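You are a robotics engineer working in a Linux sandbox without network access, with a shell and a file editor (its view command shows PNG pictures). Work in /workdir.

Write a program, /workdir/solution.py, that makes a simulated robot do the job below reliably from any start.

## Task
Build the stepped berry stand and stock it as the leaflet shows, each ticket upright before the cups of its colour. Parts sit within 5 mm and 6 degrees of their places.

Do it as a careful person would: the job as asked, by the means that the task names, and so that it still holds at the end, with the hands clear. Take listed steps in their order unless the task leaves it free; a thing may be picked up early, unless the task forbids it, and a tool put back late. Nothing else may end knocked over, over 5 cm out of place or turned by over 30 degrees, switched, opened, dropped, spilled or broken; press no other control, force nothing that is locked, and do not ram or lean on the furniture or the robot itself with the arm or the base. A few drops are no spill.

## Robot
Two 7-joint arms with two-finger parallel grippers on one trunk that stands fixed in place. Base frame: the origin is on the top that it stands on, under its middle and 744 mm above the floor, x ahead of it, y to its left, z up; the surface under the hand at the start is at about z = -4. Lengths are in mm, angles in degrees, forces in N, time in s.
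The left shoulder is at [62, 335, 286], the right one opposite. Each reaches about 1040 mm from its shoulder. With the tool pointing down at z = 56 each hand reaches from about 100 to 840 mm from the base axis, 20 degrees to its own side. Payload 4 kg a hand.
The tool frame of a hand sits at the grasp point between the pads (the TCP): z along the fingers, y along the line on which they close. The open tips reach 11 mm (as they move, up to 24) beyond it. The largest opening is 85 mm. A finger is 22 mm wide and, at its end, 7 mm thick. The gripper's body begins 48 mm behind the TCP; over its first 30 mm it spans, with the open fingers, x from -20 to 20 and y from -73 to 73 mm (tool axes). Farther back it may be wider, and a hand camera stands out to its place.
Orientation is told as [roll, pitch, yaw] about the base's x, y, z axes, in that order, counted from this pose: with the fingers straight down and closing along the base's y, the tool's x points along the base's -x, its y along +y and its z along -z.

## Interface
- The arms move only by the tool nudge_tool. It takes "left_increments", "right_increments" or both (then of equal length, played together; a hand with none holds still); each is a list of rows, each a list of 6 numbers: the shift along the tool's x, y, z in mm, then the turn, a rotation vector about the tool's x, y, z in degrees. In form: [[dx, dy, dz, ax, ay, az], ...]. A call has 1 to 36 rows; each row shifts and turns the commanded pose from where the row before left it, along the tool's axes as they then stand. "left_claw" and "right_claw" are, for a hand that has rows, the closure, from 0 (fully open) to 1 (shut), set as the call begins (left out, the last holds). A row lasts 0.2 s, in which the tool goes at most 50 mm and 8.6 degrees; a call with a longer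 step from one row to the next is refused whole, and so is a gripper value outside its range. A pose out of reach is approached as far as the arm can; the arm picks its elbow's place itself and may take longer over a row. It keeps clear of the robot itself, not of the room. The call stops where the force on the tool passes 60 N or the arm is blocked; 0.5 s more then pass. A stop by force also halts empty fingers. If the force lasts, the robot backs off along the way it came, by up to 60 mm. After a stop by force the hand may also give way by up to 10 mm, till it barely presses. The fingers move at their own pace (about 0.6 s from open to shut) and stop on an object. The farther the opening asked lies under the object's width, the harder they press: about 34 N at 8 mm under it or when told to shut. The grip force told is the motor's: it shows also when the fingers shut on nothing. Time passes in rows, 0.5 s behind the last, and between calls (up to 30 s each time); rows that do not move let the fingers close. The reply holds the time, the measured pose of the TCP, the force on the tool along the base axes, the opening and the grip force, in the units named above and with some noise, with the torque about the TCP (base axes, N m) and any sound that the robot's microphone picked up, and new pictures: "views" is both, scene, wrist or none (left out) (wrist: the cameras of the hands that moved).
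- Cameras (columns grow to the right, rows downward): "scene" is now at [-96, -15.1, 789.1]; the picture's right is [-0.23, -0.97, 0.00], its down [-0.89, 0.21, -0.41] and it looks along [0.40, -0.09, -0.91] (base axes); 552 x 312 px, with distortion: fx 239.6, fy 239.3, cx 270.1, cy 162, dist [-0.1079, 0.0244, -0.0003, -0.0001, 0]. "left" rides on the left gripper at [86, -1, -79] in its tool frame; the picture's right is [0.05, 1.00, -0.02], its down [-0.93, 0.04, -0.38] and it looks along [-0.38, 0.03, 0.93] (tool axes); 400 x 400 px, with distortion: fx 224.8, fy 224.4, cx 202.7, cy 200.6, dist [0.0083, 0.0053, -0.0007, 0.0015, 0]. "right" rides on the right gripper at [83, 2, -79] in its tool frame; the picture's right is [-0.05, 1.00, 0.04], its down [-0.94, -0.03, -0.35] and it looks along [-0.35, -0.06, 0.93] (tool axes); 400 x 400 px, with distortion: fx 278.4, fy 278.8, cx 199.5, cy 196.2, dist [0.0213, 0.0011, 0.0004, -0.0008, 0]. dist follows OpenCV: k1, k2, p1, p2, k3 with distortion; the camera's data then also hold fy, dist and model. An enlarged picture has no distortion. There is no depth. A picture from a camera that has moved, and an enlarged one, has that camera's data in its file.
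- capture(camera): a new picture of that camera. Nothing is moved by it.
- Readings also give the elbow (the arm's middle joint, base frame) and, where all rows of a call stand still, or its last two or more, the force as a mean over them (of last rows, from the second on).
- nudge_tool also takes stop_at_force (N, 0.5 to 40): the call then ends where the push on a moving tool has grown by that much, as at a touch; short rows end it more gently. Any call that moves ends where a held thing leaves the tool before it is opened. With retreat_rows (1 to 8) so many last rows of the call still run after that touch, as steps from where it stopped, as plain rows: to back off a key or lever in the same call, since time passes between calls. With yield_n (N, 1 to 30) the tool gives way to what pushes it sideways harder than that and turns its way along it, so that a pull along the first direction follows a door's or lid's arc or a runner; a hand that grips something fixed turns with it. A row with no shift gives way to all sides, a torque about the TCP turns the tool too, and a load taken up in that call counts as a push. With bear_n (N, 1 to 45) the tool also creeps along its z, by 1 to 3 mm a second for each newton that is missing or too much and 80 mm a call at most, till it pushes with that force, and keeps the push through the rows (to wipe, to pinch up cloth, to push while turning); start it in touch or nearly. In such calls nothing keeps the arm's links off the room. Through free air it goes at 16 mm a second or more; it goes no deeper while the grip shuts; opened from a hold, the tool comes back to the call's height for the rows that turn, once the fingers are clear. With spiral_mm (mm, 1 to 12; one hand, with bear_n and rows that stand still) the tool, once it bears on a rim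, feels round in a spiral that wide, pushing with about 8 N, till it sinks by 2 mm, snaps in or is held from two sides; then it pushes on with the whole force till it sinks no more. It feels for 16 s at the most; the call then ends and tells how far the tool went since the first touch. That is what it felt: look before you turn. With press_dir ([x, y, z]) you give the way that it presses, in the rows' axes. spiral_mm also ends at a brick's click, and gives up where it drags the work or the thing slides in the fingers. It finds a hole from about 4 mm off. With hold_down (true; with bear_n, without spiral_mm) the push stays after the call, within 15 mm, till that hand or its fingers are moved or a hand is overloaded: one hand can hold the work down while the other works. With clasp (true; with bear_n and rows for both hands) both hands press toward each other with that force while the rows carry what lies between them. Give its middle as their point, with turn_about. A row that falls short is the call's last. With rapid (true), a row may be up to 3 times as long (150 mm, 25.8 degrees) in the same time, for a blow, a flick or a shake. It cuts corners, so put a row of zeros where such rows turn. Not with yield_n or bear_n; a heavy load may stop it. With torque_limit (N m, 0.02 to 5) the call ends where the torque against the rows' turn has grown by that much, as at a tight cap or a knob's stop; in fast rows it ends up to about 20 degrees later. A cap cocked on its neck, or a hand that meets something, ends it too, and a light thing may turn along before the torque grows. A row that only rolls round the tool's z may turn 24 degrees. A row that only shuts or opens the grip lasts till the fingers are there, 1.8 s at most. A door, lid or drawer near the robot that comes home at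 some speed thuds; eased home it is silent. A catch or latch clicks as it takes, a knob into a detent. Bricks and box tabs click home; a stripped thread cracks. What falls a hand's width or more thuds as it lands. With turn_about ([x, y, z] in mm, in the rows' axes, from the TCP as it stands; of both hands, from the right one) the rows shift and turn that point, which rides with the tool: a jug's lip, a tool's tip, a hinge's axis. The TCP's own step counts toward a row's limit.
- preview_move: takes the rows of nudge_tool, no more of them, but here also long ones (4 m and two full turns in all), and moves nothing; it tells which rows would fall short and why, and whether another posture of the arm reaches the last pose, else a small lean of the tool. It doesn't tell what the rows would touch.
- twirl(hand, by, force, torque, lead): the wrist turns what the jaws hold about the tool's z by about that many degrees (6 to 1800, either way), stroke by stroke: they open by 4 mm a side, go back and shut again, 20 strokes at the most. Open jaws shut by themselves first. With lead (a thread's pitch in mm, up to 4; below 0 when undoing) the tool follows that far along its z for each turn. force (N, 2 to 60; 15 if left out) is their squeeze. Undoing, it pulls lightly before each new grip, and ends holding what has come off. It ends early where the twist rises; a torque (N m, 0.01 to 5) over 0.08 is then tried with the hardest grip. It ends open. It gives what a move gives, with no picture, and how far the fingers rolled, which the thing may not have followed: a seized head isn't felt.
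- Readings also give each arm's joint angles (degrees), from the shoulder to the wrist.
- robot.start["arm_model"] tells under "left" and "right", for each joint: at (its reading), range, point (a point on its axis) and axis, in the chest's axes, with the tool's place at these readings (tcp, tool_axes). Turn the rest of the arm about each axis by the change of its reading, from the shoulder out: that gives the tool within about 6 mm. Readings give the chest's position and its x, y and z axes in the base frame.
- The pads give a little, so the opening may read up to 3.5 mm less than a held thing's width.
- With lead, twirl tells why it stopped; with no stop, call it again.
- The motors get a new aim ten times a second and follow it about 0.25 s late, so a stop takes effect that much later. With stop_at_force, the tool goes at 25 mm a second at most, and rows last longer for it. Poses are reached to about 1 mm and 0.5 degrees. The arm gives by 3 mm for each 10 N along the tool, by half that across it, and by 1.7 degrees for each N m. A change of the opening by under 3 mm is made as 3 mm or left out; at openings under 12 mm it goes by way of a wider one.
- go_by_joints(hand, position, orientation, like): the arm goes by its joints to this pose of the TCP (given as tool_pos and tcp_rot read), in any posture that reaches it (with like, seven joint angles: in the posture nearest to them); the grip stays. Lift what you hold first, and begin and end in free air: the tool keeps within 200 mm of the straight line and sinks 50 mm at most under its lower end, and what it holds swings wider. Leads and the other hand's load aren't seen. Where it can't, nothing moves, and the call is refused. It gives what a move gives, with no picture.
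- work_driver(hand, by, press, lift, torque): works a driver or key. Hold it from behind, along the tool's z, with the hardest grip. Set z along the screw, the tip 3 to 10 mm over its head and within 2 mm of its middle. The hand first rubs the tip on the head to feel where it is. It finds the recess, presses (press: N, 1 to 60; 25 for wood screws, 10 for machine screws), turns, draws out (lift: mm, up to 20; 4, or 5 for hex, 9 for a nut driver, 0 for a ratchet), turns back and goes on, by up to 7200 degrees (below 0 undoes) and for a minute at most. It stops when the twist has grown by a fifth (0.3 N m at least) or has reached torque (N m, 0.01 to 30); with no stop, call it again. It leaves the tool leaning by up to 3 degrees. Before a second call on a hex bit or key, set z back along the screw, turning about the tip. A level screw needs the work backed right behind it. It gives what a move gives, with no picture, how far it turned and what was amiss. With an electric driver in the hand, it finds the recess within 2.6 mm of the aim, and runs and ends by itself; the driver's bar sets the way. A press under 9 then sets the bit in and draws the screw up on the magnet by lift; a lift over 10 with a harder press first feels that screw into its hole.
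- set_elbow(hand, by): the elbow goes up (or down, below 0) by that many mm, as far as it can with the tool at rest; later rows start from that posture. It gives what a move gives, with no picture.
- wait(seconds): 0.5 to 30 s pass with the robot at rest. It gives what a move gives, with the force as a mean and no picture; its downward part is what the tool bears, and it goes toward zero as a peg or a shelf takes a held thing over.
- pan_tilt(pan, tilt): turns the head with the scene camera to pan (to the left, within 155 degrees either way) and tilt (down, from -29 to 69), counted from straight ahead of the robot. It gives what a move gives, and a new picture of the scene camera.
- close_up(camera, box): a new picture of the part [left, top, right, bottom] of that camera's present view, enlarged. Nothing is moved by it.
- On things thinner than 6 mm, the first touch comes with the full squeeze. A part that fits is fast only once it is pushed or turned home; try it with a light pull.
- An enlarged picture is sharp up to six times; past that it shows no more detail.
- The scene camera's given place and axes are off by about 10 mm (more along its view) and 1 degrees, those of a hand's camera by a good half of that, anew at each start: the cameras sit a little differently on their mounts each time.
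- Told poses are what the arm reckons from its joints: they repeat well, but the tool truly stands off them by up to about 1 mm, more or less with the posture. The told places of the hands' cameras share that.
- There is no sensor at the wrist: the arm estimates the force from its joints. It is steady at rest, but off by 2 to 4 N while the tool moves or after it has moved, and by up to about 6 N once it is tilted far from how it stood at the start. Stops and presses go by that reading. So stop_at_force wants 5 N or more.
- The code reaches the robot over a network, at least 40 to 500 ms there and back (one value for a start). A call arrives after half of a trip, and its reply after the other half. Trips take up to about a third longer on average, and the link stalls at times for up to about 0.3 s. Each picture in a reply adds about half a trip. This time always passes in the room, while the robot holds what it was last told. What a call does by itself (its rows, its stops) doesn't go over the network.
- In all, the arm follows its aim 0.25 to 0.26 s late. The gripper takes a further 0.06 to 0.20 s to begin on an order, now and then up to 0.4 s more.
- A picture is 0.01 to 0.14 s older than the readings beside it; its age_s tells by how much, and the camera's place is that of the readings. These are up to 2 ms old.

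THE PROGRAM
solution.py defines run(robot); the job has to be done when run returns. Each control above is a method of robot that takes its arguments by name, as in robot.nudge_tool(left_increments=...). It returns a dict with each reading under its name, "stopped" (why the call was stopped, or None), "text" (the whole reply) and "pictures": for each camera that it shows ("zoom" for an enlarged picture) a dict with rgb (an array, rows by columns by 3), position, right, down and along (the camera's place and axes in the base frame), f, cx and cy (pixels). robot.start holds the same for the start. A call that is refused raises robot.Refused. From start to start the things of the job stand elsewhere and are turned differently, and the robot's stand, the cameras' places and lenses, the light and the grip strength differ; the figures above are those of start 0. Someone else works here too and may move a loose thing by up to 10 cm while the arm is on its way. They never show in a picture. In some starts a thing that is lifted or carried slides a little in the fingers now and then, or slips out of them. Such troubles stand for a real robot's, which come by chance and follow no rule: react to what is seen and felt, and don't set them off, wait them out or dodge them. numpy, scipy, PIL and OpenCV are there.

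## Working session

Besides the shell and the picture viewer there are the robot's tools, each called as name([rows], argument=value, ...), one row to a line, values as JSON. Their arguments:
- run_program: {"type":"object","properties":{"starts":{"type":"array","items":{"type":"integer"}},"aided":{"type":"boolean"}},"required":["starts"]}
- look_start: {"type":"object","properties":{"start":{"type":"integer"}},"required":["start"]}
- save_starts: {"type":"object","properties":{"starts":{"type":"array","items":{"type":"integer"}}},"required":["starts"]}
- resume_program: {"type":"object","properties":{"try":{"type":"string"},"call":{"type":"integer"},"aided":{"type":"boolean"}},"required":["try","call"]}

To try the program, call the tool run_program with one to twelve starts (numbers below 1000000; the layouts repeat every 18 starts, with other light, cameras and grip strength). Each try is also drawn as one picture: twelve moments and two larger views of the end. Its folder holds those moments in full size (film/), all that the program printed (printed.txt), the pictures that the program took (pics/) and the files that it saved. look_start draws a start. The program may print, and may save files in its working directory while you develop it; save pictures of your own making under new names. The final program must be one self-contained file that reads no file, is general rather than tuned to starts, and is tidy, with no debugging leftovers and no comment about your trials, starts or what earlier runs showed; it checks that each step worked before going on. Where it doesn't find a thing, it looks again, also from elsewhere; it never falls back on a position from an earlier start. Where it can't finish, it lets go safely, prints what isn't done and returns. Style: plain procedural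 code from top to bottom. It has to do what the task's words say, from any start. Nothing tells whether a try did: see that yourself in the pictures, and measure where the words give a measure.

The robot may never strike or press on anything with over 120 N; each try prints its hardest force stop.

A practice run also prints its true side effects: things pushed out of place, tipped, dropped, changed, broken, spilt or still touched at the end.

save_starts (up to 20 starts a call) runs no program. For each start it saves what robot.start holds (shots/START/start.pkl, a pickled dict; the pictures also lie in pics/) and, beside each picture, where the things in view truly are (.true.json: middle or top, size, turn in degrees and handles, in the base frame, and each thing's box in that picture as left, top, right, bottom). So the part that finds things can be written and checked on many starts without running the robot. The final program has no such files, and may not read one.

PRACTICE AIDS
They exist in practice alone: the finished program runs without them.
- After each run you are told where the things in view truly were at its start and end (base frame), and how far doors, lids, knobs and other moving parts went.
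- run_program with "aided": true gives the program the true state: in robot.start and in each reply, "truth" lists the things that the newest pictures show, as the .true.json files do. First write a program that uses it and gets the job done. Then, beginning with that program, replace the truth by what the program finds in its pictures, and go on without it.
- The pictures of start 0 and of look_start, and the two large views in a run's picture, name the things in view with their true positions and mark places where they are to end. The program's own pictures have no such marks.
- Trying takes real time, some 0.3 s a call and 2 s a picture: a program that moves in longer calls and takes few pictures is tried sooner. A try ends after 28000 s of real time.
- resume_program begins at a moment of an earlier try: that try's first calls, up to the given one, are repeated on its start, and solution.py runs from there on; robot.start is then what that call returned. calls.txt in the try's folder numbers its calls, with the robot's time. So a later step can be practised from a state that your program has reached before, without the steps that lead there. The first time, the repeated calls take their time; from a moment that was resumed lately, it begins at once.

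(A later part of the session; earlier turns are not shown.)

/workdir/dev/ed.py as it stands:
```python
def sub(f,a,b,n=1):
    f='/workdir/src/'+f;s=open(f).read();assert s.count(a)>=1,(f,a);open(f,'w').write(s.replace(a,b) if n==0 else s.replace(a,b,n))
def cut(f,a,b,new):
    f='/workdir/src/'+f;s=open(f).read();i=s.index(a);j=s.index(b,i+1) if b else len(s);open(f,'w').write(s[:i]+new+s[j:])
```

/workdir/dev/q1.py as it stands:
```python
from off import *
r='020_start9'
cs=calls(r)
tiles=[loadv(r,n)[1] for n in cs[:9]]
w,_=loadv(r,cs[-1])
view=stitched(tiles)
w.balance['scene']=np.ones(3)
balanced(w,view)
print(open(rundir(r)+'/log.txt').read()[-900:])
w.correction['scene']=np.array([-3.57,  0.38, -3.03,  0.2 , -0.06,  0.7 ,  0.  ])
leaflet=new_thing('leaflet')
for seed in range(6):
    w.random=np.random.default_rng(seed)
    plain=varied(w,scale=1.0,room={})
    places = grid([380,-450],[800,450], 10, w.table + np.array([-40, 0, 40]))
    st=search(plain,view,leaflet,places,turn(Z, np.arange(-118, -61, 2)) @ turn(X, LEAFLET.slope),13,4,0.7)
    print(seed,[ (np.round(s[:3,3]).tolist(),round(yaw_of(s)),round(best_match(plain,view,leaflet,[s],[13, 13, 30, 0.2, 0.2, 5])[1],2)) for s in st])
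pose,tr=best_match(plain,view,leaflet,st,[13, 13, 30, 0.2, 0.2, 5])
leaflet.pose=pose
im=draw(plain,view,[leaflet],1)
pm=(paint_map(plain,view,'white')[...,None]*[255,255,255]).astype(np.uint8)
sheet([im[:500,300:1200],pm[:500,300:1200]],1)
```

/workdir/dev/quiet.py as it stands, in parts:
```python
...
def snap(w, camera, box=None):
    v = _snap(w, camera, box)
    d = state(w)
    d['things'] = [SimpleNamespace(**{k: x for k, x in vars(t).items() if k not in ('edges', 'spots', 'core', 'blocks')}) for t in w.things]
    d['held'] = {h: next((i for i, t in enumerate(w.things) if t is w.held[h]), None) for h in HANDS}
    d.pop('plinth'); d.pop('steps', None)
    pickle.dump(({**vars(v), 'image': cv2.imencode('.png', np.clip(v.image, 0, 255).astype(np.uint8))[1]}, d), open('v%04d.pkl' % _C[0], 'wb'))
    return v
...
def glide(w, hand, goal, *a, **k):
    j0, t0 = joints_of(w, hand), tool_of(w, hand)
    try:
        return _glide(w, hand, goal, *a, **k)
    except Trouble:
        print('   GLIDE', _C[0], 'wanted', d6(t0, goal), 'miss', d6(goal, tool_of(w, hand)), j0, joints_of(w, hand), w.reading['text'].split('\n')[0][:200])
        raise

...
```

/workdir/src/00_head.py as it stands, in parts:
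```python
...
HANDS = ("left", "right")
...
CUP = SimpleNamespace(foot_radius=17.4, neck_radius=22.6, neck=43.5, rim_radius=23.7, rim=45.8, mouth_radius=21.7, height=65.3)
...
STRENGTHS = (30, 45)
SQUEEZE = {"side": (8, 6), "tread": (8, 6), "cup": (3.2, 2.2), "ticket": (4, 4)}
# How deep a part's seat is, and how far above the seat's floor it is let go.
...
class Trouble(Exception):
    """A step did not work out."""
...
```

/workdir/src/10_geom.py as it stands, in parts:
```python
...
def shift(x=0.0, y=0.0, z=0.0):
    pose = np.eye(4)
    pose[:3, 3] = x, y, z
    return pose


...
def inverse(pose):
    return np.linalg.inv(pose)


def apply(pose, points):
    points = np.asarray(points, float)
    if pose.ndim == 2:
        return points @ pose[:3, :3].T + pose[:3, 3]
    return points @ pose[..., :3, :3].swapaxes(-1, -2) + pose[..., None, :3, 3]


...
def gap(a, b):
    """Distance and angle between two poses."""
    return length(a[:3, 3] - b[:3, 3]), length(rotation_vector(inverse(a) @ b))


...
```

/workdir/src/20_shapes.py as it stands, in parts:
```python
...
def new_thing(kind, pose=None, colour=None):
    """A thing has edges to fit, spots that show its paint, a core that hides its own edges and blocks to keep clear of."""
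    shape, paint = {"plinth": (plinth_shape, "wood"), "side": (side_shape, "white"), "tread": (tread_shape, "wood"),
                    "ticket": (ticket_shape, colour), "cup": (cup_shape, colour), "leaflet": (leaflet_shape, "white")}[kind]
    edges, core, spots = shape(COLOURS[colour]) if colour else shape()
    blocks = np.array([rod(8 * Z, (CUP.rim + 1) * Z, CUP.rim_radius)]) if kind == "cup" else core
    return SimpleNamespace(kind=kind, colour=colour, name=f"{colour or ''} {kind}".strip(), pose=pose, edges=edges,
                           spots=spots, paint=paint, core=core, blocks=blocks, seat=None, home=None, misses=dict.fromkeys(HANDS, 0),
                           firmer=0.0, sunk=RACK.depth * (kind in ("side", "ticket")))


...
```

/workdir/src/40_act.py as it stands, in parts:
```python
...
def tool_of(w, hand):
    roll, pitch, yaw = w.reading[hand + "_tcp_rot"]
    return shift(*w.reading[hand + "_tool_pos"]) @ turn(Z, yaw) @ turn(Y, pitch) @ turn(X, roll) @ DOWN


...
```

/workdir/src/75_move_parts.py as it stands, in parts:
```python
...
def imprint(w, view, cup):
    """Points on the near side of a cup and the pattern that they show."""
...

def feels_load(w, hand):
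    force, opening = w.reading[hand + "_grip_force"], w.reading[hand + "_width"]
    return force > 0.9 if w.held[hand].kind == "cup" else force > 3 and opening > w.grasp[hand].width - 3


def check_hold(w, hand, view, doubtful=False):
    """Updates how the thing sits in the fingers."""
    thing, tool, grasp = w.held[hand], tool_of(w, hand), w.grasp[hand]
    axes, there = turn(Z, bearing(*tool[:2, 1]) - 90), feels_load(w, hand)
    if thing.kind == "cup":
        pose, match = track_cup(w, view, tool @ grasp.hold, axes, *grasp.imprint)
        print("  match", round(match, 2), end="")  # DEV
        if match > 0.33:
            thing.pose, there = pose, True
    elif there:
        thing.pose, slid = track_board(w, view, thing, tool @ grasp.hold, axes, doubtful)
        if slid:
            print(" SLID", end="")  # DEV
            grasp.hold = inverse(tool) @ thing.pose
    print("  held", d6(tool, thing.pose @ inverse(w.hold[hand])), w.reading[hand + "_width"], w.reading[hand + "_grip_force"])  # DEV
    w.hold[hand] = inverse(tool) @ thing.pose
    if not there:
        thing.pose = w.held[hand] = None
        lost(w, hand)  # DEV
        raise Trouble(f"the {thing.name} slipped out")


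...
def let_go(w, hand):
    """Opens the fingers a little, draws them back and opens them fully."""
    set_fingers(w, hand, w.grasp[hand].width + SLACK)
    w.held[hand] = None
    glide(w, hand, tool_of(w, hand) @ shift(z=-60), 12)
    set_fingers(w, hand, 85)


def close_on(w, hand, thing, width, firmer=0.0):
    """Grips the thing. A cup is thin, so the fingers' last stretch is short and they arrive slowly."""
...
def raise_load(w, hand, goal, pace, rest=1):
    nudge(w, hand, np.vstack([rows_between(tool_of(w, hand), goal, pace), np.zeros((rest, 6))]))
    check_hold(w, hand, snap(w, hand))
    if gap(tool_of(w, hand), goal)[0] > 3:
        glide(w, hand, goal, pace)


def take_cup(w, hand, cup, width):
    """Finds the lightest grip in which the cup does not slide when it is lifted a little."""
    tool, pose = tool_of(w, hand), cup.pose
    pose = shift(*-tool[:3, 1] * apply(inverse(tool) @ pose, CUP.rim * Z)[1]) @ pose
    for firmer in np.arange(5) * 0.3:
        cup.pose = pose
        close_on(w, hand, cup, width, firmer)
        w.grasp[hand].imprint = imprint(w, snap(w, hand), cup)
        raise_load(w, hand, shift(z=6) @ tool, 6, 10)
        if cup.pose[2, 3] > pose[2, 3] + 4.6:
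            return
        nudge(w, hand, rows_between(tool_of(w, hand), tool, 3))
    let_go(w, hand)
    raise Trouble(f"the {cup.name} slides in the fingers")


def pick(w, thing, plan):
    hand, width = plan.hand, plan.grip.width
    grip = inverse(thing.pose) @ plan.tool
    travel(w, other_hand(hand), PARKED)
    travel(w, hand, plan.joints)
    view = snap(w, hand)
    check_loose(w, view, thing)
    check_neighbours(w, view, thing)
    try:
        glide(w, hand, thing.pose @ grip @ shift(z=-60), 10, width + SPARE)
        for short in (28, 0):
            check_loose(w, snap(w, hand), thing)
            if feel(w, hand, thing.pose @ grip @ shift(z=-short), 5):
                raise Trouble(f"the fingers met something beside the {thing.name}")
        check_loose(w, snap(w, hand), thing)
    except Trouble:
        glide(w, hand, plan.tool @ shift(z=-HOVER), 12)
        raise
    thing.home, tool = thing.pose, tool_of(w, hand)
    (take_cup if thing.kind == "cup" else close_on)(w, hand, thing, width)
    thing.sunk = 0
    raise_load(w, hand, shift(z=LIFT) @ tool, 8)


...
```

```bash
cd /workdir && grep "cup \|grip\|TROUBLE\|SOUND" runs/020_start8/log.txt | grep -v seat | cut -c1-150 | tail -32; tail -5 runs/020_start8/printed.txt; grep -h "  grip -[123]" runs/020_start*/log.txt runs/019*/log.txt | awk '{print $4}' | sort -n | tr '\n' ' '
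```

```text
  grip -6.0 0.2 34.4
  grip -6.0 0.2 34.5
  grip -6.0 0.2 34.1
TROUBLE: stopped (left hand): the held thing left the tool; the commanded pose is now the measured one.
TROUBLE: the tread slipped out.
  grip -6.0 0.2 33.8
red cup right cost 0.0 lean 0 [ 575.81 -320.75   -1.91]
  grip -2.2 -1.2 1.3
red cup right cost 0.6 lean 12 [ 374.45 -244.95   -1.92]
  grip -2.2 -2.5 4.3
red cup left cost 3.5 lean 24 [ 166.83 -337.05   -1.89]
  grip -2.2 -1.2 1.3
blue cup left cost 2.5 lean 0 [ 340.36 -195.27   -1.9 ]
  grip -2.2 -1.7 0.3
blue cup right cost 3.1 lean 0 [110.46  93.29  -1.9 ]
  grip -2.2 -2.5 4.9
  grip -2.5 -1.7 1.7
  grip -2.8 -2.0 2.2
  grip -3.1 -2.5 0.0
  grip -3.4 -3.6 0.0
TROUBLE: the blue cup slides in the fingers.
blue cup left cost 3.7 lean 12 [ 297.07 -362.8    -1.86]
  grip -2.2 -2.5 4.6
blue cup right cost 2.6 lean 2 [110.51  94.61 -15.96]
TROUBLE: the blue cup is not where it was.
blue cup right cost 4.1 lean 2 [111.9   85.89 -15.97]
  grip -2.2 -1.7 0.0
  grip -2.5 -2.8 0.1
  grip -2.8 -2.8 0.0
  grip -3.1 -2.8 0.1
  grip -3.4 -3.6 0.1
TROUBLE: the blue cup slides in the fingers.
0.0 0.0 0.0 0.0 0.1 0.1 0.1 0.1 0.1 0.2 0.2 0.3 0.3 0.3 0.4 0.4 0.5 0.5 0.7 0.9 0.9 1.0 1.0 1.1 1.1 1.1 1.2 1.2 1.2 1.3 1.3 1.3 1.3 1.3 1.3 1.5 1.5 1.6 1.6 1.6 1.7 1.7 1.7 1.7 1.8 1.8 1.8 1.8 2.2 2.2 2.3 2.4 2.5 2.6 2.8 2.8 2.8 2.8 2.9 3.2 3.3 3.7 3.7 3.8 4.1 4.2 4.3 4.5 4.6 4.6 4.9 5.6 6.3 6.6 7.6 7.8 
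```

```bash
cd /workdir/dev && cat > e1.py <<'EOF'
from ed import *
sub('00_head.py','"cup": (3.2, 2.2)','"cup": (3.0, 2.0)')
sub('20_shapes.py','''misses=dict.fromkeys(HANDS, 0),
                           firmer=0.0, sunk''','''misses=dict.fromkeys(HANDS, 0),
                           sunk''')
sub('50_find.py','w.table + np.array([-40, 0, 40]))','w.table + np.arange(-90, 91, 36))')
cut('75_move_parts.py','def feels_load','def check_hold','''def feels_load(w, hand):
    force, opening = w.reading[hand + "_grip_force"], w.reading[hand + "_width"]
    return force > 0.9 if w.held[hand].kind == "cup" else force > 3 and opening > 1.5


''')
cut('75_move_parts.py','def take_cup','def pick','''def take_cup(w, hand, cup, width):
    """Finds the lightest grip in which the cup does not slide when it is lifted a little."""
    tool, pose = tool_of(w, hand), cup.pose
    pose = shift(*-tool[:3, 1] * apply(inverse(tool) @ pose, CUP.rim * Z)[1]) @ pose
    for firmer in np.arange(7) * 0.2:
        cup.pose = pose
        close_on(w, hand, cup, width, firmer)
        if feels_load(w, hand) or w.reading[hand + "_width"] < width - 2:
            w.grasp[hand].imprint = imprint(w, snap(w, hand), cup)
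            raise_load(w, hand, shift(z=6) @ tool, 6, 5)
            if gap(w.hold[hand], w.grasp[hand].hold)[0] < 2:
                return
            glide(w, hand, tool, 3)
    let_go(w, hand)
    cup.pose = pose
    raise Trouble(f"the {cup.name} slides in the fingers")


''')
EOF
python3 e1.py && cd .. && dev/build.sh dev/quiet.py && cd dev && sed -i 's/np.array(\[-40, 0, 40\])/np.arange(-90,91,36)/; s/range(6)/range(1)/' q1.py && time python3 q1.py | tail -1; grep -h -B1 -A3 "ticket .* cost" ../runs/020_start1[12]/log.txt | head -5; grep -h -A8 "ticket .* cost" ../runs/020_start1[12]/log.txt | grep "grip\|held"
```

```text
0 [([650.0, 160.0, -94.0], -88, np.float64(0.72)), ([610.0, 150.0, -58.0], -88, np.float64(0.78)), ([700.0, 160.0, -22.0], -88, np.float64(0.56)), ([640.0, 150.0, 14.0], -88, np.float64(0.37))]
== call 499 clock 740.6 cpu 71
red ticket left cost 5.1 lean 12 [ 429.54 -300.89    2.75]
  loose [ 0.01  0.3  -0.    0.28] 1.0
  loose [-0.18  0.29 -0.    0.07] 1.0
  loose [-0.72 -0.18 -0.   -0.09] 1.0
  grip -4.0 0.2 66.4
  board 0.7 0.74  held [-0.01 -0.02  0.   -0.09 -0.   -0.04] 4.1 66.0
  board 0.95 1.0  held [ 0.   -0.46  0.01 -0.04 -0.   -0.09] 4.1 66.2
  grip -4.0 -0.2 65.5
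  board 0.95 0.95  held [0.06 0.69 0.   0.14 0.   0.02] 3.7 65.3
  board 1.0 1.0  held [-0.11 -0.04 -0.   -0.33 -0.01 -0.1 ] 3.7 65.6
  grip -4.0 0.2 65.0
  board 0.98 0.98  held [-0.05  0.66 -0.02 -0.05  0.    0.03] 3.7 65.4
  board 1.0 1.0  held [ 0.03 -0.05  0.02 -0.14 -0.   -0.07] 3.7 65.4
  grip -4.0 -0.1 33.4
  board 1.0 1.0  held [ 0.06 -0.29  0.04 -0.25  0.   -0.11] 3.9 33.7
  board 1.0 1.0  held [-0.01 -0.23 -0.    0.01 -0.    0.05] 3.9 33.4
  grip -4.0 -0.1 33.0
  board 0.64 0.8 SLID  held [-2.05  0.48  7.52 -0.32  2.59 -0.12] 3.9 33.2
  grip -4.0 -0.1 33.0
  board 1.0 1.0  held [-0.01 -0.76 -0.02 -0.1  -0.   -0.03] 3.9 32.2
  board 0.89 0.91  held [-0.04  0.31  0.01  0.21 -0.    0.01] 3.9 32.4
real	0m9.579s
user	0m14.655s
sys	0m0.768s
```

run_program(starts=[2,4,5,9,10,13,14,15,16,17,7,8], aided=true)

```text
start 2: the program ran to its end; ended at 1050 s after 610 calls; force stops 0; side effects: none; picture: runs/021_start2/film.png
truly, at the start (base frame, mm): grooved plinth middle [351.0, -73.0, 7.0], turned -94.0 degrees; stepped side middle [538.0, 266.0, 54.0], turned 76.0 degrees; stepped side middle [587.0, 253.0, 54.0], turned 76.0 degrees; cup tread middle [192.0, 274.0, -3.0], turned -89.0 degrees; cup tread middle [292.0, 244.0, -3.0], turned -88.0 degrees; cup tread middle [423.0, 271.0, -3.0], turned -94.0 degrees; cranberry cup middle [343.0, -589.0, 23.0], turned 58.0 degrees; cranberry cup middle [516.0, -127.0, 23.0], turned 57.0 degrees; cranberry cup middle [566.0, -366.0, 23.0], turned 5.0 degrees; cranberry ticket middle [453.0, -357.0, 14.0], turned -98.0 degrees; blueberry cup middle [266.0, -439.0, 23.0], turned -133.0 degrees; blueberry cup middle [531.0, -480.0, 23.0], turned -178.0 degrees; blueberry ticket middle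 [442.0, -431.0, 14.0], turned 82.0 degrees; gooseberry cup middle [265.0, -323.0, 23.0], turned 143.0 degrees; gooseberry cup middle [357.0, -315.0, 23.0], turned 99.0 degrees; gooseberry cup middle [115.0, -242.0, 23.0], turned -97.0 degrees
truly, at the end (base frame, mm): grooved plinth middle [353.0, -73.0, 7.0], turned -95.0 degrees; stepped side middle [374.0, 50.0, 54.0], turned -5.0 degrees; stepped side middle [355.0, -198.0, 54.0], turned -5.0 degrees; cup tread middle [431.0, -79.0, 102.0], turned 85.0 degrees; cup tread middle [365.0, -74.0, 70.0], turned -95.0 degrees; cup tread middle [299.0, -68.0, 38.0], turned -94.0 degrees; cranberry cup middle [439.0, -5.0, 133.0], turned 74.0 degrees; cranberry cup middle [371.0, 0.0, 101.0], turned 53.0 degrees; cranberry cup middle [305.0, 5.0, 69.0], turned 19.0 degrees; cranberry ticket middle [249.0, 9.0, 32.0], turned 85.0 degrees; blueberry cup middle [432.0, -79.0, 133.0], turned -96.0 degrees; blueberry cup middle [364.0, -74.0, 101.0], turned -137.0 degrees; blueberry cup middle [299.0, -70.0, 69.0], turned -132.0 degrees; blueberry ticket middle [244.0, -65.0, 33.0], turned 85.0 degrees; gooseberry cup middle [293.0, -143.0, 69.0], turned 58.0 degrees; gooseberry cup middle [360.0, -148.0, 101.0], turned -165.0 degrees

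start 4: the program did not end by itself; ended at 28 s after 14 calls; force stops 0; side effects: none; picture: runs/021_start4/film.png
truly, at the start (base frame, mm): grooved plinth middle [350.0, -39.0, 9.0], turned -80.0 degrees; stepped side middle [487.0, 297.0, 57.0], turned 81.0 degrees; stepped side middle [538.0, 289.0, 57.0], turned 81.0 degrees; cup tread middle [72.0, 213.0, -2.0], turned -178.0 degrees; cup tread middle [304.0, 300.0, -2.0], turned -89.0 degrees; cup tread middle [382.0, 333.0, -2.0], turned -88.0 degrees; cranberry cup middle [360.0, -263.0, 26.0], turned 150.0 degrees; cranberry cup middle [428.0, -342.0, 26.0], turned -64.0 degrees; cranberry cup middle [331.0, -486.0, 26.0], turned 69.0 degrees; cranberry ticket middle [509.0, -314.0, 16.0], turned -83.0 degrees; blueberry cup middle [448.0, -473.0, 26.0], turned -64.0 degrees; blueberry cup middle [122.0, -191.0, 26.0], turned -145.0 degrees; blueberry cup middle [565.0, -249.0, 26.0], turned -153.0 degrees; blueberry ticket middle [499.0, -238.0, 17.0], turned -83.0 degrees; gooseberry cup middle [111.0, 14.0, 26.0], turned -54.0 degrees; gooseberry cup middle [330.0, -375.0, 26.0], turned -143.0 degrees
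truly, at the end (base frame, mm): grooved plinth middle [350.0, -39.0, 9.0], turned -80.0 degrees; stepped side middle [487.0, 297.0, 57.0], turned 81.0 degrees; stepped side middle [538.0, 289.0, 57.0], turned 81.0 degrees; cup tread middle [72.0, 213.0, -2.0], turned -178.0 degrees; cup tread middle [304.0, 300.0, -2.0], turned -89.0 degrees; cup tread middle [382.0, 333.0, -2.0], turned -88.0 degrees; cranberry cup middle [360.0, -263.0, 26.0], turned 150.0 degrees; cranberry cup middle [428.0, -342.0, 26.0], turned -64.0 degrees; cranberry cup middle [331.0, -486.0, 26.0], turned 69.0 degrees; cranberry ticket middle [509.0, -314.0, 16.0], turned -83.0 degrees; blueberry cup middle [448.0, -473.0, 26.0], turned -64.0 degrees; blueberry cup middle [122.0, -191.0, 26.0], turned -145.0 degrees; blueberry cup middle [565.0, -249.0, 26.0], turned -153.0 degrees; blueberry ticket middle [499.0, -238.0, 17.0], turned -83.0 degrees; gooseberry cup middle [111.0, 14.0, 26.0], turned -54.0 degrees; gooseberry cup middle [330.0, -375.0, 26.0], turned -143.0 degrees

start 5: the program crashed; ended at 982 s after 580 calls; force stops 0; side effects: bs ticket2 is still touched; picture: runs/021_start5/film.png
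truly, at the start (base frame, mm): grooved plinth middle [353.0, -22.0, 16.0], turned -77.0 degrees; stepped side middle [435.0, 386.0, 59.0], turned 91.0 degrees; stepped side middle [482.0, 387.0, 59.0], turned 91.0 degrees; cup tread middle [71.0, 203.0, 6.0], turned -170.0 degrees; cup tread middle [271.0, 281.0, 6.0], turned -79.0 degrees; cup tread middle [340.0, 320.0, 6.0], turned -77.0 degrees; cranberry cup middle [235.0, -433.0, 31.0], turned 126.0 degrees; cranberry cup middle [353.0, -447.0, 31.0], turned -79.0 degrees; cranberry cup middle [154.0, -322.0, 31.0], turned 87.0 degrees; cranberry ticket middle [519.0, -263.0, 22.0], turned -77.0 degrees; blueberry cup middle [409.0, -261.0, 31.0], turned -163.0 degrees; blueberry cup middle [628.0, -278.0, 31.0], turned 86.0 degrees; blueberry cup middle [133.0, -131.0, 31.0], turned -124.0 degrees; blueberry ticket middle [503.0, -196.0, 22.0], turned -77.0 degrees; gooseberry cup middle [330.0, -306.0, 31.0], turned 16.0 degrees; gooseberry cup middle [240.0, -220.0, 31.0], turned -133.0 degrees
truly, at the end (base frame, mm): grooved plinth middle [353.0, -22.0, 16.0], turned -78.0 degrees; stepped side middle [388.0, -133.0, 59.0], turned 12.0 degrees; stepped side middle [339.0, 93.0, 59.0], turned 12.0 degrees; cup tread middle [423.0, -7.0, 104.0], turned -78.0 degrees; cup tread middle [303.0, -33.0, 44.0], turned -77.0 degrees; cup tread middle [363.0, -20.0, 74.0], turned -78.0 degrees; cranberry cup middle [348.0, 47.0, 103.0], turned -122.0 degrees; cranberry cup middle [288.0, 35.0, 73.0], turned -36.0 degrees; cranberry cup middle [409.0, 61.0, 133.0], turned 60.0 degrees; cranberry ticket middle [239.0, 24.0, 39.0], turned -78.0 degrees; blueberry cup middle [303.0, -34.0, 73.0], turned -120.0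 degrees; blueberry cup middle [423.0, -7.0, 133.0], turned 139.0 degrees; blueberry cup middle [364.0, -20.0, 103.0], turned -162.0 degrees; blueberry ticket middle [254.0, -45.0, 39.0], turned 103.0 degrees; gooseberry cup middle [377.0, -88.0, 103.0], turned 68.0 degrees; gooseberry cup middle [437.0, -75.0, 133.0], turned -100.0 degrees
Traceback (most recent call last):
  File "solution.py", line 1591, in run
    travel(w, hand, PARKED)
    ~~~~~~^^^^^^^^^^^^^^^^^
  File "solution.py", line 695, in travel
    reply = call(w, "go_by_joints", hand=hand, position=tool[:3, 3].tolist(), like=joints.tolist(),
  File "solution.py", line 1603, in call
    r = _call(w, control, **a)
  File "solution.py", line 583, in call
    raise Trouble(f"{control} was refused: {refusal}") from None
<run_path>.Trouble: go_by_joints was refused: it found no way there; nothing moved

start 9: the program ran to its end; ended at 1067 s after 621 calls; force stops 0; side effects: none; picture: runs/021_start9/film.png
truly, at the start (base frame, mm): grooved plinth middle [294.0, 150.0, 14.0], turned -90.0 degrees; stepped side middle [496.0, 464.0, 61.0], turned 102.0 degrees; stepped side middle [545.0, 474.0, 61.0], turned 102.0 degrees; cup tread middle [118.0, 518.0, 4.0], turned -139.0 degrees; cup tread middle [286.0, 525.0, 4.0], turned -93.0 degrees; cup tread middle [387.0, 523.0, 4.0], turned -99.0 degrees; cranberry cup middle [123.0, 87.0, 30.0], turned -117.0 degrees; cranberry cup middle [217.0, -112.0, 30.0], turned -162.0 degrees; cranberry cup middle [567.0, -165.0, 30.0], turned -98.0 degrees; cranberry ticket middle [416.0, -132.0, 21.0], turned -91.0 degrees; blueberry cup middle [307.0, -75.0, 30.0], turned -162.0 degrees; blueberry cup middle [530.0, -277.0, 30.0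], turned -33.0 degrees; blueberry cup middle [212.0, -281.0, 30.0], turned -98.0 degrees; blueberry ticket middle [417.0, -58.0, 21.0], turned 89.0 degrees; gooseberry cup middle [247.0, -216.0, 30.0], turned -10.0 degrees; gooseberry cup middle [524.0, -39.0, 30.0], turned -6.0 degrees
truly, at the end (base frame, mm): grooved plinth middle [300.0, 149.0, 14.0], turned -89.0 degrees; stepped side middle [310.0, 273.0, 61.0], turned 1.0 degrees; stepped side middle [313.0, 25.0, 61.0], turned 1.0 degrees; cup tread middle [378.0, 150.0, 109.0], turned 91.0 degrees; cup tread middle [312.0, 149.0, 77.0], turned 91.0 degrees; cup tread middle [246.0, 148.0, 45.0], turned 91.0 degrees; cranberry cup middle [311.0, 223.0, 108.0], turned 164.0 degrees; cranberry cup middle [377.0, 225.0, 140.0], turned -111.0 degrees; cranberry cup middle [245.0, 222.0, 76.0], turned -97.0 degrees; cranberry ticket middle [190.0, 223.0, 39.0], turned -90.0 degrees; blueberry cup middle [312.0, 149.0, 108.0], turned 89.0 degrees; blueberry cup middle [247.0, 148.0, 76.0], turned -13.0 degrees; blueberry cup middle [378.0, 151.0, 140.0], turned -67.0 degrees; blueberry ticket middle [191.0, 149.0, 40.0], turned 90.0 degrees; gooseberry cup middle [378.0, 77.0, 140.0], turned 12.0 degrees; gooseberry cup middle [312.0, 75.0, 108.0], turned 6.0 degrees

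start 10: the program ran to its end; ended at 969 s after 652 calls; force stops 0; side effects: none; picture: runs/021_start10/film.png
truly, at the start (base frame, mm): grooved plinth middle [374.0, -105.0, 16.0], turned -78.0 degrees; stepped side middle [456.0, 248.0, 64.0], turned 101.0 degrees; stepped side middle [507.0, 258.0, 64.0], turned 101.0 degrees; cup tread middle [115.0, 92.0, 5.0], turned 121.0 degrees; cup tread middle [234.0, 224.0, 5.0], turned -82.0 degrees; cup tread middle [367.0, 239.0, 5.0], turned -68.0 degrees; cranberry cup middle [451.0, -568.0, 33.0], turned -15.0 degrees; cranberry cup middle [518.0, -462.0, 33.0], turned 169.0 degrees; cranberry cup middle [606.0, -226.0, 33.0], turned 162.0 degrees; cranberry ticket middle [589.0, -382.0, 23.0], turned -79.0 degrees; blueberry cup middle [195.0, -328.0, 33.0], turned 38.0 degrees; blueberry cup middle [171.0, -253.0, 33.0], turned 73.0 degrees; blueberry cup middle [350.0, -455.0, 33.0], turned -50.0 degrees; blueberry ticket middle [574.0, -308.0, 23.0], turned 101.0 degrees; gooseberry cup middle [370.0, -334.0, 33.0], turned 168.0 degrees; gooseberry cup middle [481.0, -286.0, 33.0], turned 135.0 degrees
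truly, at the end (base frame, mm): grooved plinth middle [373.0, -105.0, 16.0], turned -78.0 degrees; stepped side middle [358.0, 22.0, 64.0], turned 12.0 degrees; stepped side middle [412.0, -228.0, 64.0], turned 12.0 degrees; cup tread middle [452.0, -89.0, 114.0], turned 102.0 degrees; cup tread middle [319.0, -118.0, 48.0], turned -78.0 degrees; cup tread middle [385.0, -103.0, 81.0], turned -78.0 degrees; cranberry cup middle [370.0, -29.0, 112.0], turned 47.0 degrees; cranberry cup middle [435.0, -15.0, 145.0], turned -132.0 degrees; cranberry cup middle [303.0, -43.0, 79.0], turned -176.0 degrees; cranberry ticket middle [248.0, -55.0, 42.0], turned -78.0 degrees; blueberry cup middle [452.0, -89.0, 145.0], turned 0.0 degrees; blueberry cup middle [385.0, -103.0, 112.0], turned 5.0 degrees; blueberry cup middle [320.0, -118.0, 79.0], turned -48.0 degrees; blueberry ticket middle [264.0, -130.0, 42.0], turned 103.0 degrees; gooseberry cup middle [400.0, -177.0, 112.0], turned -79.0 degrees; gooseberry cup middle [468.0, -163.0, 145.0], turned -124.0 degrees

start 13: the program ran to its end; ended at 624 s after 450 calls; force stops 0; side effects: bs cranberry2 broken; picture: runs/021_start13/film.png
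truly, at the start (base frame, mm): grooved plinth middle [400.0, -39.0, 11.0], turned -88.0 degrees; stepped side middle [440.0, 339.0, 55.0], turned 72.0 degrees; stepped side middle [486.0, 324.0, 55.0], turned 72.0 degrees; cup tread middle [87.0, 125.0, 1.0], turned -78.0 degrees; cup tread middle [216.0, 244.0, 1.0], turned -80.0 degrees; cup tread middle [315.0, 301.0, 1.0], turned -83.0 degrees; cranberry cup middle [283.0, -502.0, 26.0], turned 87.0 degrees; cranberry cup middle [636.0, -374.0, 26.0], turned 28.0 degrees; cranberry cup middle [118.0, -199.0, 26.0], turned -89.0 degrees; cranberry ticket middle [493.0, -316.0, 17.0], turned -90.0 degrees; blueberry cup middle [596.0, -258.0, 26.0], turned -68.0 degrees; blueberry cup middle [197.0, -109.0, 26.0], turned 110.0 degrees; blueberry cup middle [414.0, -437.0, 26.0], turned 80.0 degrees; blueberry ticket middle [493.0, -245.0, 17.0], turned -90.0 degrees; gooseberry cup middle [340.0, -253.0, 26.0], turned 63.0 degrees; gooseberry cup middle [345.0, -407.0, 26.0], turned 144.0 degrees
truly, at the end (base frame, mm): grooved plinth middle [400.0, -38.0, 11.0], turned -88.0 degrees; stepped side middle [414.0, -158.0, 55.0], turned 2.0 degrees; stepped side middle [407.0, 82.0, 55.0], turned 2.0 degrees; cup tread middle [411.0, -38.0, 71.0], turned -88.0 degrees; cup tread middle [474.0, -37.0, 102.0], turned 92.0 degrees; cup tread middle [347.0, -41.0, 40.0], turned -88.0 degrees; cranberry cup middle [409.0, 32.0, 101.0], turned 138.0 degrees; cranberry cup middle [344.0, 31.0, 70.0], turned 50.0 degrees; cranberry cup middle [119.0, -202.0, 26.0], turned -87.0 degrees; cranberry ticket middle [493.0, -316.0, 17.0], turned -90.0 degrees; blueberry cup middle [596.0, -258.0, 26.0], turned -68.0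 degrees; blueberry cup middle [197.0, -109.0, 26.0], turned 110.0 degrees; blueberry cup middle [414.0, -437.0, 26.0], turned 80.0 degrees; blueberry ticket middle [493.0, -245.0, 17.0], turned -90.0 degrees; gooseberry cup middle [340.0, -253.0, 26.0], turned 63.0 degrees; gooseberry cup middle [345.0, -407.0, 26.0], turned 144.0 degrees

start 14: the program ran to its end; ended at 860 s after 527 calls; force stops 0; side effects: none; picture: runs/021_start14/film.png
truly, at the start (base frame, mm): grooved plinth middle [227.0, 125.0, 17.0], turned -5.0 degrees; stepped side middle [559.0, 425.0, 62.0], turned 76.0 degrees; stepped side middle [607.0, 413.0, 62.0], turned 76.0 degrees; cup tread middle [141.0, 432.0, 6.0], turned 2.0 degrees; cup tread middle [340.0, 444.0, 6.0], turned -98.0 degrees; cup tread middle [435.0, 375.0, 6.0], turned -105.0 degrees; cranberry cup middle [506.0, -23.0, 32.0], turned -2.0 degrees; cranberry cup middle [319.0, -313.0, 32.0], turned 157.0 degrees; cranberry cup middle [175.0, -92.0, 32.0], turned 164.0 degrees; cranberry ticket middle [427.0, -235.0, 23.0], turned -96.0 degrees; blueberry cup middle [410.0, 116.0, 32.0], turned 100.0 degrees; blueberry cup middle [184.0, -386.0, 32.0], turned -71.0 degrees; blueberry cup middle [416.0, -51.0, 32.0], turned 146.0 degrees; blueberry ticket middle [435.0, -163.0, 23.0], turned 84.0 degrees; gooseberry cup middle [261.0, -132.0, 32.0], turned 6.0 degrees; gooseberry cup middle [399.0, -423.0, 32.0], turned -131.0 degrees
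truly, at the end (base frame, mm): grooved plinth middle [227.0, 125.0, 17.0], turned -4.0 degrees; stepped side middle [106.0, 146.0, 62.0], turned 86.0 degrees; stepped side middle [349.0, 127.0, 62.0], turned 86.0 degrees; cup tread middle [233.0, 201.0, 109.0], turned -4.0 degrees; cup tread middle [224.0, 72.0, 47.0], turned 176.0 degrees; cup tread middle [228.0, 136.0, 78.0], turned 175.0 degrees; cranberry cup middle [151.0, 78.0, 77.0], turned 64.0 degrees; cranberry cup middle [157.0, 142.0, 108.0], turned 61.0 degrees; cranberry cup middle [173.0, -92.0, 32.0], turned 163.0 degrees; cranberry ticket middle [427.0, -235.0, 23.0], turned -96.0 degrees; blueberry cup middle [410.0, 116.0, 32.0], turned 100.0 degrees; blueberry cup middle [184.0, -386.0, 32.0], turned -71.0 degrees; blueberry cup middle [416.0, -51.0, 32.0], turned 146.0 degrees; blueberry ticket middle [435.0, -163.0, 23.0], turned 84.0 degrees; gooseberry cup middle [261.0, -132.0, 32.0], turned 6.0 degrees; gooseberry cup middle [399.0, -423.0, 32.0], turned -131.0 degrees

start 15: the program ran to its end; ended at 343 s after 198 calls; force stops 0; side effects: none; picture: runs/021_start15/film.png
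truly, at the start (base frame, mm): grooved plinth middle [346.0, -192.0, 13.0], turned -89.0 degrees; stepped side middle [474.0, 135.0, 62.0], turned 92.0 degrees; stepped side middle [528.0, 137.0, 62.0], turned 92.0 degrees; cup tread middle [146.0, -17.0, 1.0], turned -108.0 degrees; cup tread middle [305.0, 157.0, 1.0], turned -89.0 degrees; cup tread middle [402.0, 154.0, 1.0], turned 90.0 degrees; cranberry cup middle [655.0, -604.0, 30.0], turned 153.0 degrees; cranberry cup middle [142.0, -213.0, 30.0], turned 13.0 degrees; cranberry cup middle [355.0, -397.0, 30.0], turned -104.0 degrees; cranberry ticket middle [476.0, -503.0, 20.0], turned -90.0 degrees; blueberry cup middle [345.0, -668.0, 30.0], turned -108.0 degrees; blueberry cup middle [254.0, -447.0, 30.0], turned 9.0 degrees; blueberry ticket middle [476.0, -423.0, 20.0], turned 90.0 degrees; gooseberry cup middle [550.0, -336.0, 30.0], turned -43.0 degrees; gooseberry cup middle [324.0, -522.0, 30.0], turned -164.0 degrees; gooseberry ticket middle [476.0, -583.0, 20.0], turned 90.0 degrees
truly, at the end (base frame, mm): grooved plinth middle [346.0, -192.0, 13.0], turned -89.0 degrees; stepped side middle [360.0, -326.0, 62.0], turned 1.0 degrees; stepped side middle [357.0, -58.0, 62.0], turned 1.0 degrees; cup tread middle [359.0, -192.0, 80.0], turned -90.0 degrees; cup tread middle [288.0, -192.0, 46.0], turned -89.0 degrees; cup tread middle [402.0, 154.0, 1.0], turned 90.0 degrees; cranberry cup middle [655.0, -604.0, 30.0], turned 153.0 degrees; cranberry cup middle [142.0, -213.0, 30.0], turned 13.0 degrees; cranberry cup middle [355.0, -397.0, 30.0], turned -104.0 degrees; cranberry ticket middle [476.0, -503.0, 20.0], turned -90.0 degrees; blueberry cup middle [345.0, -668.0, 30.0],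 turned -108.0 degrees; blueberry cup middle [254.0, -447.0, 30.0], turned 9.0 degrees; blueberry ticket middle [476.0, -423.0, 20.0], turned 90.0 degrees; gooseberry cup middle [550.0, -336.0, 30.0], turned -43.0 degrees; gooseberry cup middle [324.0, -522.0, 30.0], turned -164.0 degrees; gooseberry ticket middle [476.0, -583.0, 20.0], turned 90.0 degrees

start 16: the program ran to its end; ended at 940 s after 590 calls; force stops 0; side effects: none; picture: runs/021_start16/film.png
truly, at the start (base frame, mm): grooved plinth middle [370.0, -90.0, 14.0], turned -98.0 degrees; stepped side middle [480.0, 193.0, 58.0], turned 73.0 degrees; stepped side middle [526.0, 179.0, 58.0], turned 73.0 degrees; cup tread middle [166.0, 105.0, 3.0], turned -83.0 degrees; cup tread middle [248.0, 241.0, 3.0], turned -95.0 degrees; cup tread middle [345.0, 262.0, 3.0], turned -94.0 degrees; cranberry cup middle [639.0, -342.0, 29.0], turned -46.0 degrees; cranberry cup middle [370.0, -373.0, 29.0], turned 46.0 degrees; cranberry cup middle [125.0, -71.0, 29.0], turned 34.0 degrees; cranberry ticket middle [471.0, -375.0, 20.0], turned -89.0 degrees; blueberry cup middle [605.0, -419.0, 29.0], turned 111.0 degrees; blueberry cup middle [269.0, -303.0, 29.0], turned 172.0 degrees; blueberry ticket middle [472.0, -446.0, 20.0], turned -89.0 degrees; gooseberry cup middle [181.0, -295.0, 29.0], turned -164.0 degrees; gooseberry cup middle [250.0, -426.0, 29.0], turned -126.0 degrees; gooseberry cup middle [26.0, -208.0, 29.0], turned 80.0 degrees
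truly, at the end (base frame, mm): grooved plinth middle [370.0, -90.0, 14.0], turned -98.0 degrees; stepped side middle [398.0, 26.0, 58.0], turned -8.0 degrees; stepped side middle [364.0, -210.0, 58.0], turned -8.0 degrees; cup tread middle [444.0, -101.0, 104.0], turned -98.0 degrees; cup tread middle [380.0, -92.0, 74.0], turned -98.0 degrees; cup tread middle [318.0, -83.0, 43.0], turned -98.0 degrees; cranberry cup middle [454.0, -31.0, 134.0], turned 66.0 degrees; cranberry cup middle [327.0, -13.0, 72.0], turned 57.0 degrees; cranberry cup middle [391.0, -22.0, 103.0], turned 106.0 degrees; cranberry ticket middle [276.0, -5.0, 38.0], turned -98.0 degrees; blueberry cup middle [444.0, -101.0, 134.0], turned -163.0 degrees; blueberry cup middle [317.0, -83.0, 72.0], turned 83.0 degrees; blueberry cup middle [380.0, -92.0, 103.0], turned -155.0 degrees; blueberry ticket middle [266.0, -75.0, 38.0], turned -98.0 degrees; gooseberry cup middle [308.0, -153.0, 72.0], turned 148.0 degrees; gooseberry cup middle [433.0, -172.0, 134.0], turned -2.0 degrees

start 17: the program ran to its end; ended at 992 s after 664 calls; force stops 0; side effects: none; picture: runs/021_start17/film.png
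truly, at the start (base frame, mm): grooved plinth middle [403.0, 43.0, 15.0], turned 174.0 degrees; stepped side middle [564.0, 348.0, 64.0], turned 91.0 degrees; stepped side middle [617.0, 349.0, 64.0], turned 91.0 degrees; cup tread middle [179.0, 373.0, 4.0], turned -96.0 degrees; cup tread middle [394.0, 390.0, 4.0], turned -107.0 degrees; cup tread middle [476.0, 358.0, 4.0], turned -102.0 degrees; cranberry cup middle [191.0, -391.0, 32.0], turned -169.0 degrees; cranberry cup middle [561.0, -329.0, 32.0], turned 24.0 degrees; cranberry cup middle [395.0, -466.0, 32.0], turned -22.0 degrees; cranberry ticket middle [423.0, -255.0, 22.0], turned -102.0 degrees; blueberry cup middle [286.0, -203.0, 32.0], turned 93.0 degrees; blueberry cup middle [182.0, -246.0, 32.0], turned 153.0 degrees; blueberry cup middle [269.0, -323.0, 32.0], turned 42.0 degrees; blueberry ticket middle [439.0, -178.0, 22.0], turned 78.0 degrees; gooseberry cup middle [103.0, 128.0, 32.0], turned -44.0 degrees; gooseberry cup middle [136.0, -166.0, 32.0], turned 90.0 degrees
truly, at the end (base frame, mm): grooved plinth middle [403.0, 43.0, 15.0], turned 175.0 degrees; stepped side middle [534.0, 18.0, 64.0], turned -95.0 degrees; stepped side middle [271.0, 43.0, 64.0], turned -95.0 degrees; cup tread middle [395.0, -40.0, 115.0], turned -6.0 degrees; cup tread middle [402.0, 30.0, 81.0], turned 174.0 degrees; cup tread middle [408.0, 100.0, 47.0], turned 174.0 degrees; cranberry cup middle [473.0, -47.0, 148.0], turned -175.0 degrees; cranberry cup middle [487.0, 93.0, 80.0], turned 88.0 degrees; cranberry cup middle [480.0, 23.0, 114.0], turned 62.0 degrees; cranberry ticket middle [493.0, 149.0, 41.0], turned -5.0 degrees; blueberry cup middle [409.0, 100.0, 80.0], turned 97.0 degrees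; blueberry cup middle [395.0, -39.0, 148.0], turned 127.0 degrees; blueberry cup middle [401.0, 30.0, 114.0], turned -14.0 degrees; blueberry ticket middle [415.0, 158.0, 41.0], turned 175.0 degrees; gooseberry cup middle [316.0, -32.0, 148.0], turned -100.0 degrees; gooseberry cup middle [330.0, 108.0, 80.0], turned 25.0 degrees

start 7: the program ran to its end; ended at 1072 s after 618 calls; force stops 0; side effects: none; picture: runs/021_start7/film.png
truly, at the start (base frame, mm): grooved plinth middle [368.0, -36.0, 8.0], turned -97.0 degrees; stepped side middle [560.0, 278.0, 58.0], turned 63.0 degrees; stepped side middle [608.0, 254.0, 58.0], turned 63.0 degrees; cup tread middle [201.0, 293.0, -3.0], turned 81.0 degrees; cup tread middle [319.0, 358.0, -3.0], turned -102.0 degrees; cup tread middle [445.0, 294.0, -3.0], turned -105.0 degrees; cranberry cup middle [177.0, -87.0, 26.0], turned 75.0 degrees; cranberry cup middle [353.0, -294.0, 26.0], turned -91.0 degrees; cranberry cup middle [265.0, -329.0, 26.0], turned 169.0 degrees; cranberry ticket middle [439.0, -354.0, 16.0], turned -98.0 degrees; blueberry cup middle [531.0, -306.0, 26.0], turned 112.0 degrees; blueberry cup middle [609.0, -430.0, 26.0], turned 5.0 degrees; blueberry cup middle [174.0, -217.0, 26.0], turned 99.0 degrees; blueberry ticket middle [427.0, -433.0, 16.0], turned 82.0 degrees; gooseberry cup middle [147.0, 110.0, 26.0], turned -50.0 degrees; gooseberry cup middle [154.0, -368.0, 26.0], turned 163.0 degrees
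truly, at the end (base frame, mm): grooved plinth middle [368.0, -36.0, 8.0], turned -97.0 degrees; stepped side middle [364.0, -170.0, 58.0], turned -7.0 degrees; stepped side middle [397.0, 95.0, 58.0], turned -7.0 degrees; cup tread middle [451.0, -47.0, 110.0], turned 83.0 degrees; cup tread middle [381.0, -38.0, 76.0], turned -97.0 degrees; cup tread middle [310.0, -29.0, 41.0], turned 83.0 degrees; cranberry cup middle [461.0, 31.0, 143.0], turned 70.0 degrees; cranberry cup middle [320.0, 50.0, 74.0], turned -58.0 degrees; cranberry cup middle [390.0, 40.0, 109.0], turned -148.0 degrees; cranberry ticket middle [262.0, 58.0, 35.0], turned -97.0 degrees; blueberry cup middle [380.0, -38.0, 109.0], turned -104.0 degrees; blueberry cup middle [311.0, -29.0, 74.0], turned 37.0 degrees; blueberry cup middle [451.0, -47.0, 143.0], turned 72.0 degrees; blueberry ticket middle [252.0, -22.0, 35.0], turned 83.0 degrees; gooseberry cup middle [301.0, -108.0, 74.0], turned -118.0 degrees; gooseberry cup middle [440.0, -126.0, 143.0], turned 136.0 degrees

start 8: the program ran to its end; ended at 1039 s after 635 calls; force stops 0; side effects: bs ticket0 is still touched; picture: runs/021_start8/film.png
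truly, at the start (base frame, mm): grooved plinth middle [396.0, 38.0, 14.0], turned -21.0 degrees; stepped side middle [576.0, 355.0, 56.0], turned 73.0 degrees; stepped side middle [620.0, 342.0, 56.0], turned 73.0 degrees; cup tread middle [207.0, 398.0, 4.0], turned -121.0 degrees; cup tread middle [373.0, 366.0, 4.0], turned -96.0 degrees; cup tread middle [474.0, 421.0, 4.0], turned -109.0 degrees; cranberry cup middle [166.0, -338.0, 28.0], turned -75.0 degrees; cranberry cup middle [576.0, -322.0, 28.0], turned -45.0 degrees; cranberry cup middle [375.0, -246.0, 28.0], turned -57.0 degrees; cranberry ticket middle [446.0, -271.0, 20.0], turned -96.0 degrees; blueberry cup middle [111.0, 93.0, 28.0], turned -148.0 degrees; blueberry cup middle [341.0, -196.0, 28.0], turned -163.0 degrees; blueberry cup middle [297.0, -364.0, 28.0], turned -156.0 degrees; blueberry ticket middle [439.0, -339.0, 20.0], turned 84.0 degrees; gooseberry cup middle [209.0, 136.0, 28.0], turned -40.0 degrees; gooseberry cup middle [255.0, -217.0, 28.0], turned 61.0 degrees
truly, at the end (base frame, mm): grooved plinth middle [396.0, 39.0, 14.0], turned -21.0 degrees; stepped side middle [506.0, 7.0, 56.0], turned 69.0 degrees; stepped side middle [292.0, 90.0, 56.0], turned 69.0 degrees; cup tread middle [421.0, 106.0, 101.0], turned 159.0 degrees; cup tread middle [400.0, 49.0, 71.0], turned 159.0 degrees; cup tread middle [377.0, -9.0, 42.0], turned 159.0 degrees; cranberry cup middle [357.0, 130.0, 129.0], turned -146.0 degrees; cranberry cup middle [313.0, 16.0, 70.0], turned 14.0 degrees; cranberry cup middle [335.0, 74.0, 100.0], turned 22.0 degrees; cranberry ticket middle [471.0, -329.0, 663.0], turned 0.0 degrees; blueberry cup middle [399.0, 49.0, 100.0], turned 150.0 degrees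; blueberry cup middle [377.0, -8.0, 70.0], turned 176.0 degrees; blueberry cup middle [421.0, 106.0, 129.0], turned -138.0 degrees; blueberry ticket middle [439.0, -339.0, 20.0], turned 84.0 degrees; gooseberry cup middle [485.0, 81.0, 129.0], turned -90.0 degrees; gooseberry cup middle [440.0, -32.0, 70.0], turned 171.0 degrees
```

```bash
cd /workdir; for s in 2 4 5 7 8 9 10 13 14 15 16 17; do echo "== $s"; grep -n "TROUBLE\|LOST\|SOUND\|GLIDE\|SLID\|^open\|left out\|again" runs/021_start$s/log.txt | cut -c1-170; done; cat runs/021_start4/printed.txt | tail -5; tail -3 runs/021_start4/calls.txt | cut -c1-200
```

```text
== 2
304:  board 0.1 0.98 SLID  held [-1.07  1.08 -1.49 -0.07 -0.45  0.34] 3.9 51.4
314:open []
== 4
== 5
295:TROUBLE: the stand is not where it was.
298:TROUBLE: go_by_joints was refused: it found no way there; nothing moved.
301:TROUBLE: go_by_joints was refused: it found no way there; nothing moved.
304:TROUBLE: go_by_joints was refused: it found no way there; nothing moved.
305:open ['green ticket']
== 7
131:  red cup 0.84TROUBLE: the red cup is not where it was.
310:  board 0.0 1.0 SLID  held [ 0.3   0.56 -3.4   0.06  0.18 -0.13] 4.4 50.1
314:open []
== 8
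83:   [193] SOUND ['heard: thud']
84:TROUBLE: stopped (left hand): the held thing left the tool; the commanded pose is now the measured one.
87:LOST []
88:TROUBLE: the tread slipped out.
292:TROUBLE: the stand is not where it was.
297:TROUBLE: the stand is not where it was.
302:TROUBLE: the stand is not where it was.
307:TROUBLE: the stand is not where it was.
308:open ['red ticket', 'blue ticket', 'green ticket']
== 9
30:  board 0.88 1.0 SLID  held [-2.45 -0.37  6.37  0.07  3.4  -0.03] 12.1 67.0
34:  board 0.86 1.0 SLID  held [  8.54   0.06 -10.96  -0.08  -7.36  -0.02] 12.1 67.0
47:  board 0.8 1.0 SLID  held [  0.39   0.03 -10.41   0.01  -5.72  -0.07] 12.1 66.7
49:  board 0.0 0.95 SLID  held [ 4.57 -0.04 12.32 -0.06  6.41  0.1 ] 12.1 66.7
279:  board 0.63 1.0 SLID  held [-0.2   0.06  0.39  0.67 -1.25  0.28] 4.0 63.3
321:open []
== 10
116:TROUBLE: the fingers did not get hold of the red cup.
328:open []
== 13
148:TROUBLE: the red cup slides in the fingers.
155:  red cup 0.36TROUBLE: the red cup is not where it was.
163:  red cup 0.37TROUBLE: the red cup is not where it was.
185:TROUBLE: the red cup slides in the fingers.
186:open ['red cup', 'blue cup', 'blue cup', 'blue cup', 'green cup', 'green cup', 'green cup', 'red ticket', 'blue ticket', 'green ticket']
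== 14
14:  side 0.33TROUBLE: the side is not where it was.
40:  board 0.85 0.97 SLID  held [ 0.58 -0.02 -1.86  0.19 -1.04 -0.18] 11.5 32.4
60:LOST []
61:TROUBLE: the tread slipped out.
152:TROUBLE: the red cup slides in the fingers.
163:LOST []
164:TROUBLE: the red cup slipped out.
172:TROUBLE: the red cup is not where it was.
196:TROUBLE: the red cup is not where it was.
217:TROUBLE: the red cup slides in the fingers.
224:TROUBLE: the red cup is not where it was.
228:TROUBLE: the red cup is not where it was.
229:open ['red cup', 'blue cup', 'blue cup', 'blue cup', 'green cup', 'green cup', 'green cup', 'red ticket', 'blue ticket', 'green ticket']
== 15
75:TROUBLE: no tread can be taken to its seat.
77:TROUBLE: no tread can be taken to its seat.
79:TROUBLE: no tread can be taken to its seat.
81:TROUBLE: no tread can be taken to its seat.
82:open ['tread', 'red cup', 'red cup', 'red cup', 'blue cup', 'blue cup', 'blue cup', 'green cup', 'green cup', 'green cup', 'red ticket', 'blue ticket', 'green ticket']
== 16
80:  board 0.33 0.95 SLID  held [-0.71 -0.68  2.61  0.05 -0.06 -0.17] 51.5 30.8
279:  board 0.52 0.64 SLID  held [ 1.52 -0.1  -0.15 -0.13 -2.98 -0.05] 3.7 47.8
304:open []
== 17
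81:  board 0.4 0.76 SLID  held [-0.89 -0.34  0.24  0.02 -0.05  0.31] 57.7 34.7
288:  board 0.52 0.6 SLID  held [ 1.58 -0.46 -0.86  0.1   0.62 -0.12] 4.4 55.6
290:  board 0.43 0.53 SLID  held [-12.55  -0.29  13.58   0.08  10.47   0.02] 4.4 55.6
292:  board 0.67 1.0 SLID  held [ 10.31  -0.19  -0.01  -0.   -11.25  -0.17] 4.4 55.8
294:  board 0.88 0.98 SLID  held [ 0.64 -0.07  1.84  0.6  -0.05  0.26] 4.4 56.0
307:  board 0.68 0.81 SLID  held [ 0.36 -0.16 -0.53  0.16 -0.41 -0.02] 4.4 55.3
328:  board 0.5 0.67 SLID  held [  7.26   0.43  -6.71   0.37 -12.12  -0.19] 4.4 55.0
333:  board 0.66 0.98 SLID  held [ 1.77 -0.14  5.54  0.47 -7.39  0.1 ] 4.4 55.0
339:open []
12 25.8 s close_up
13 26.5 s close_up
14 27.2 s close_upgrep: runs/021_start4/log.txt: No such file or directory
```

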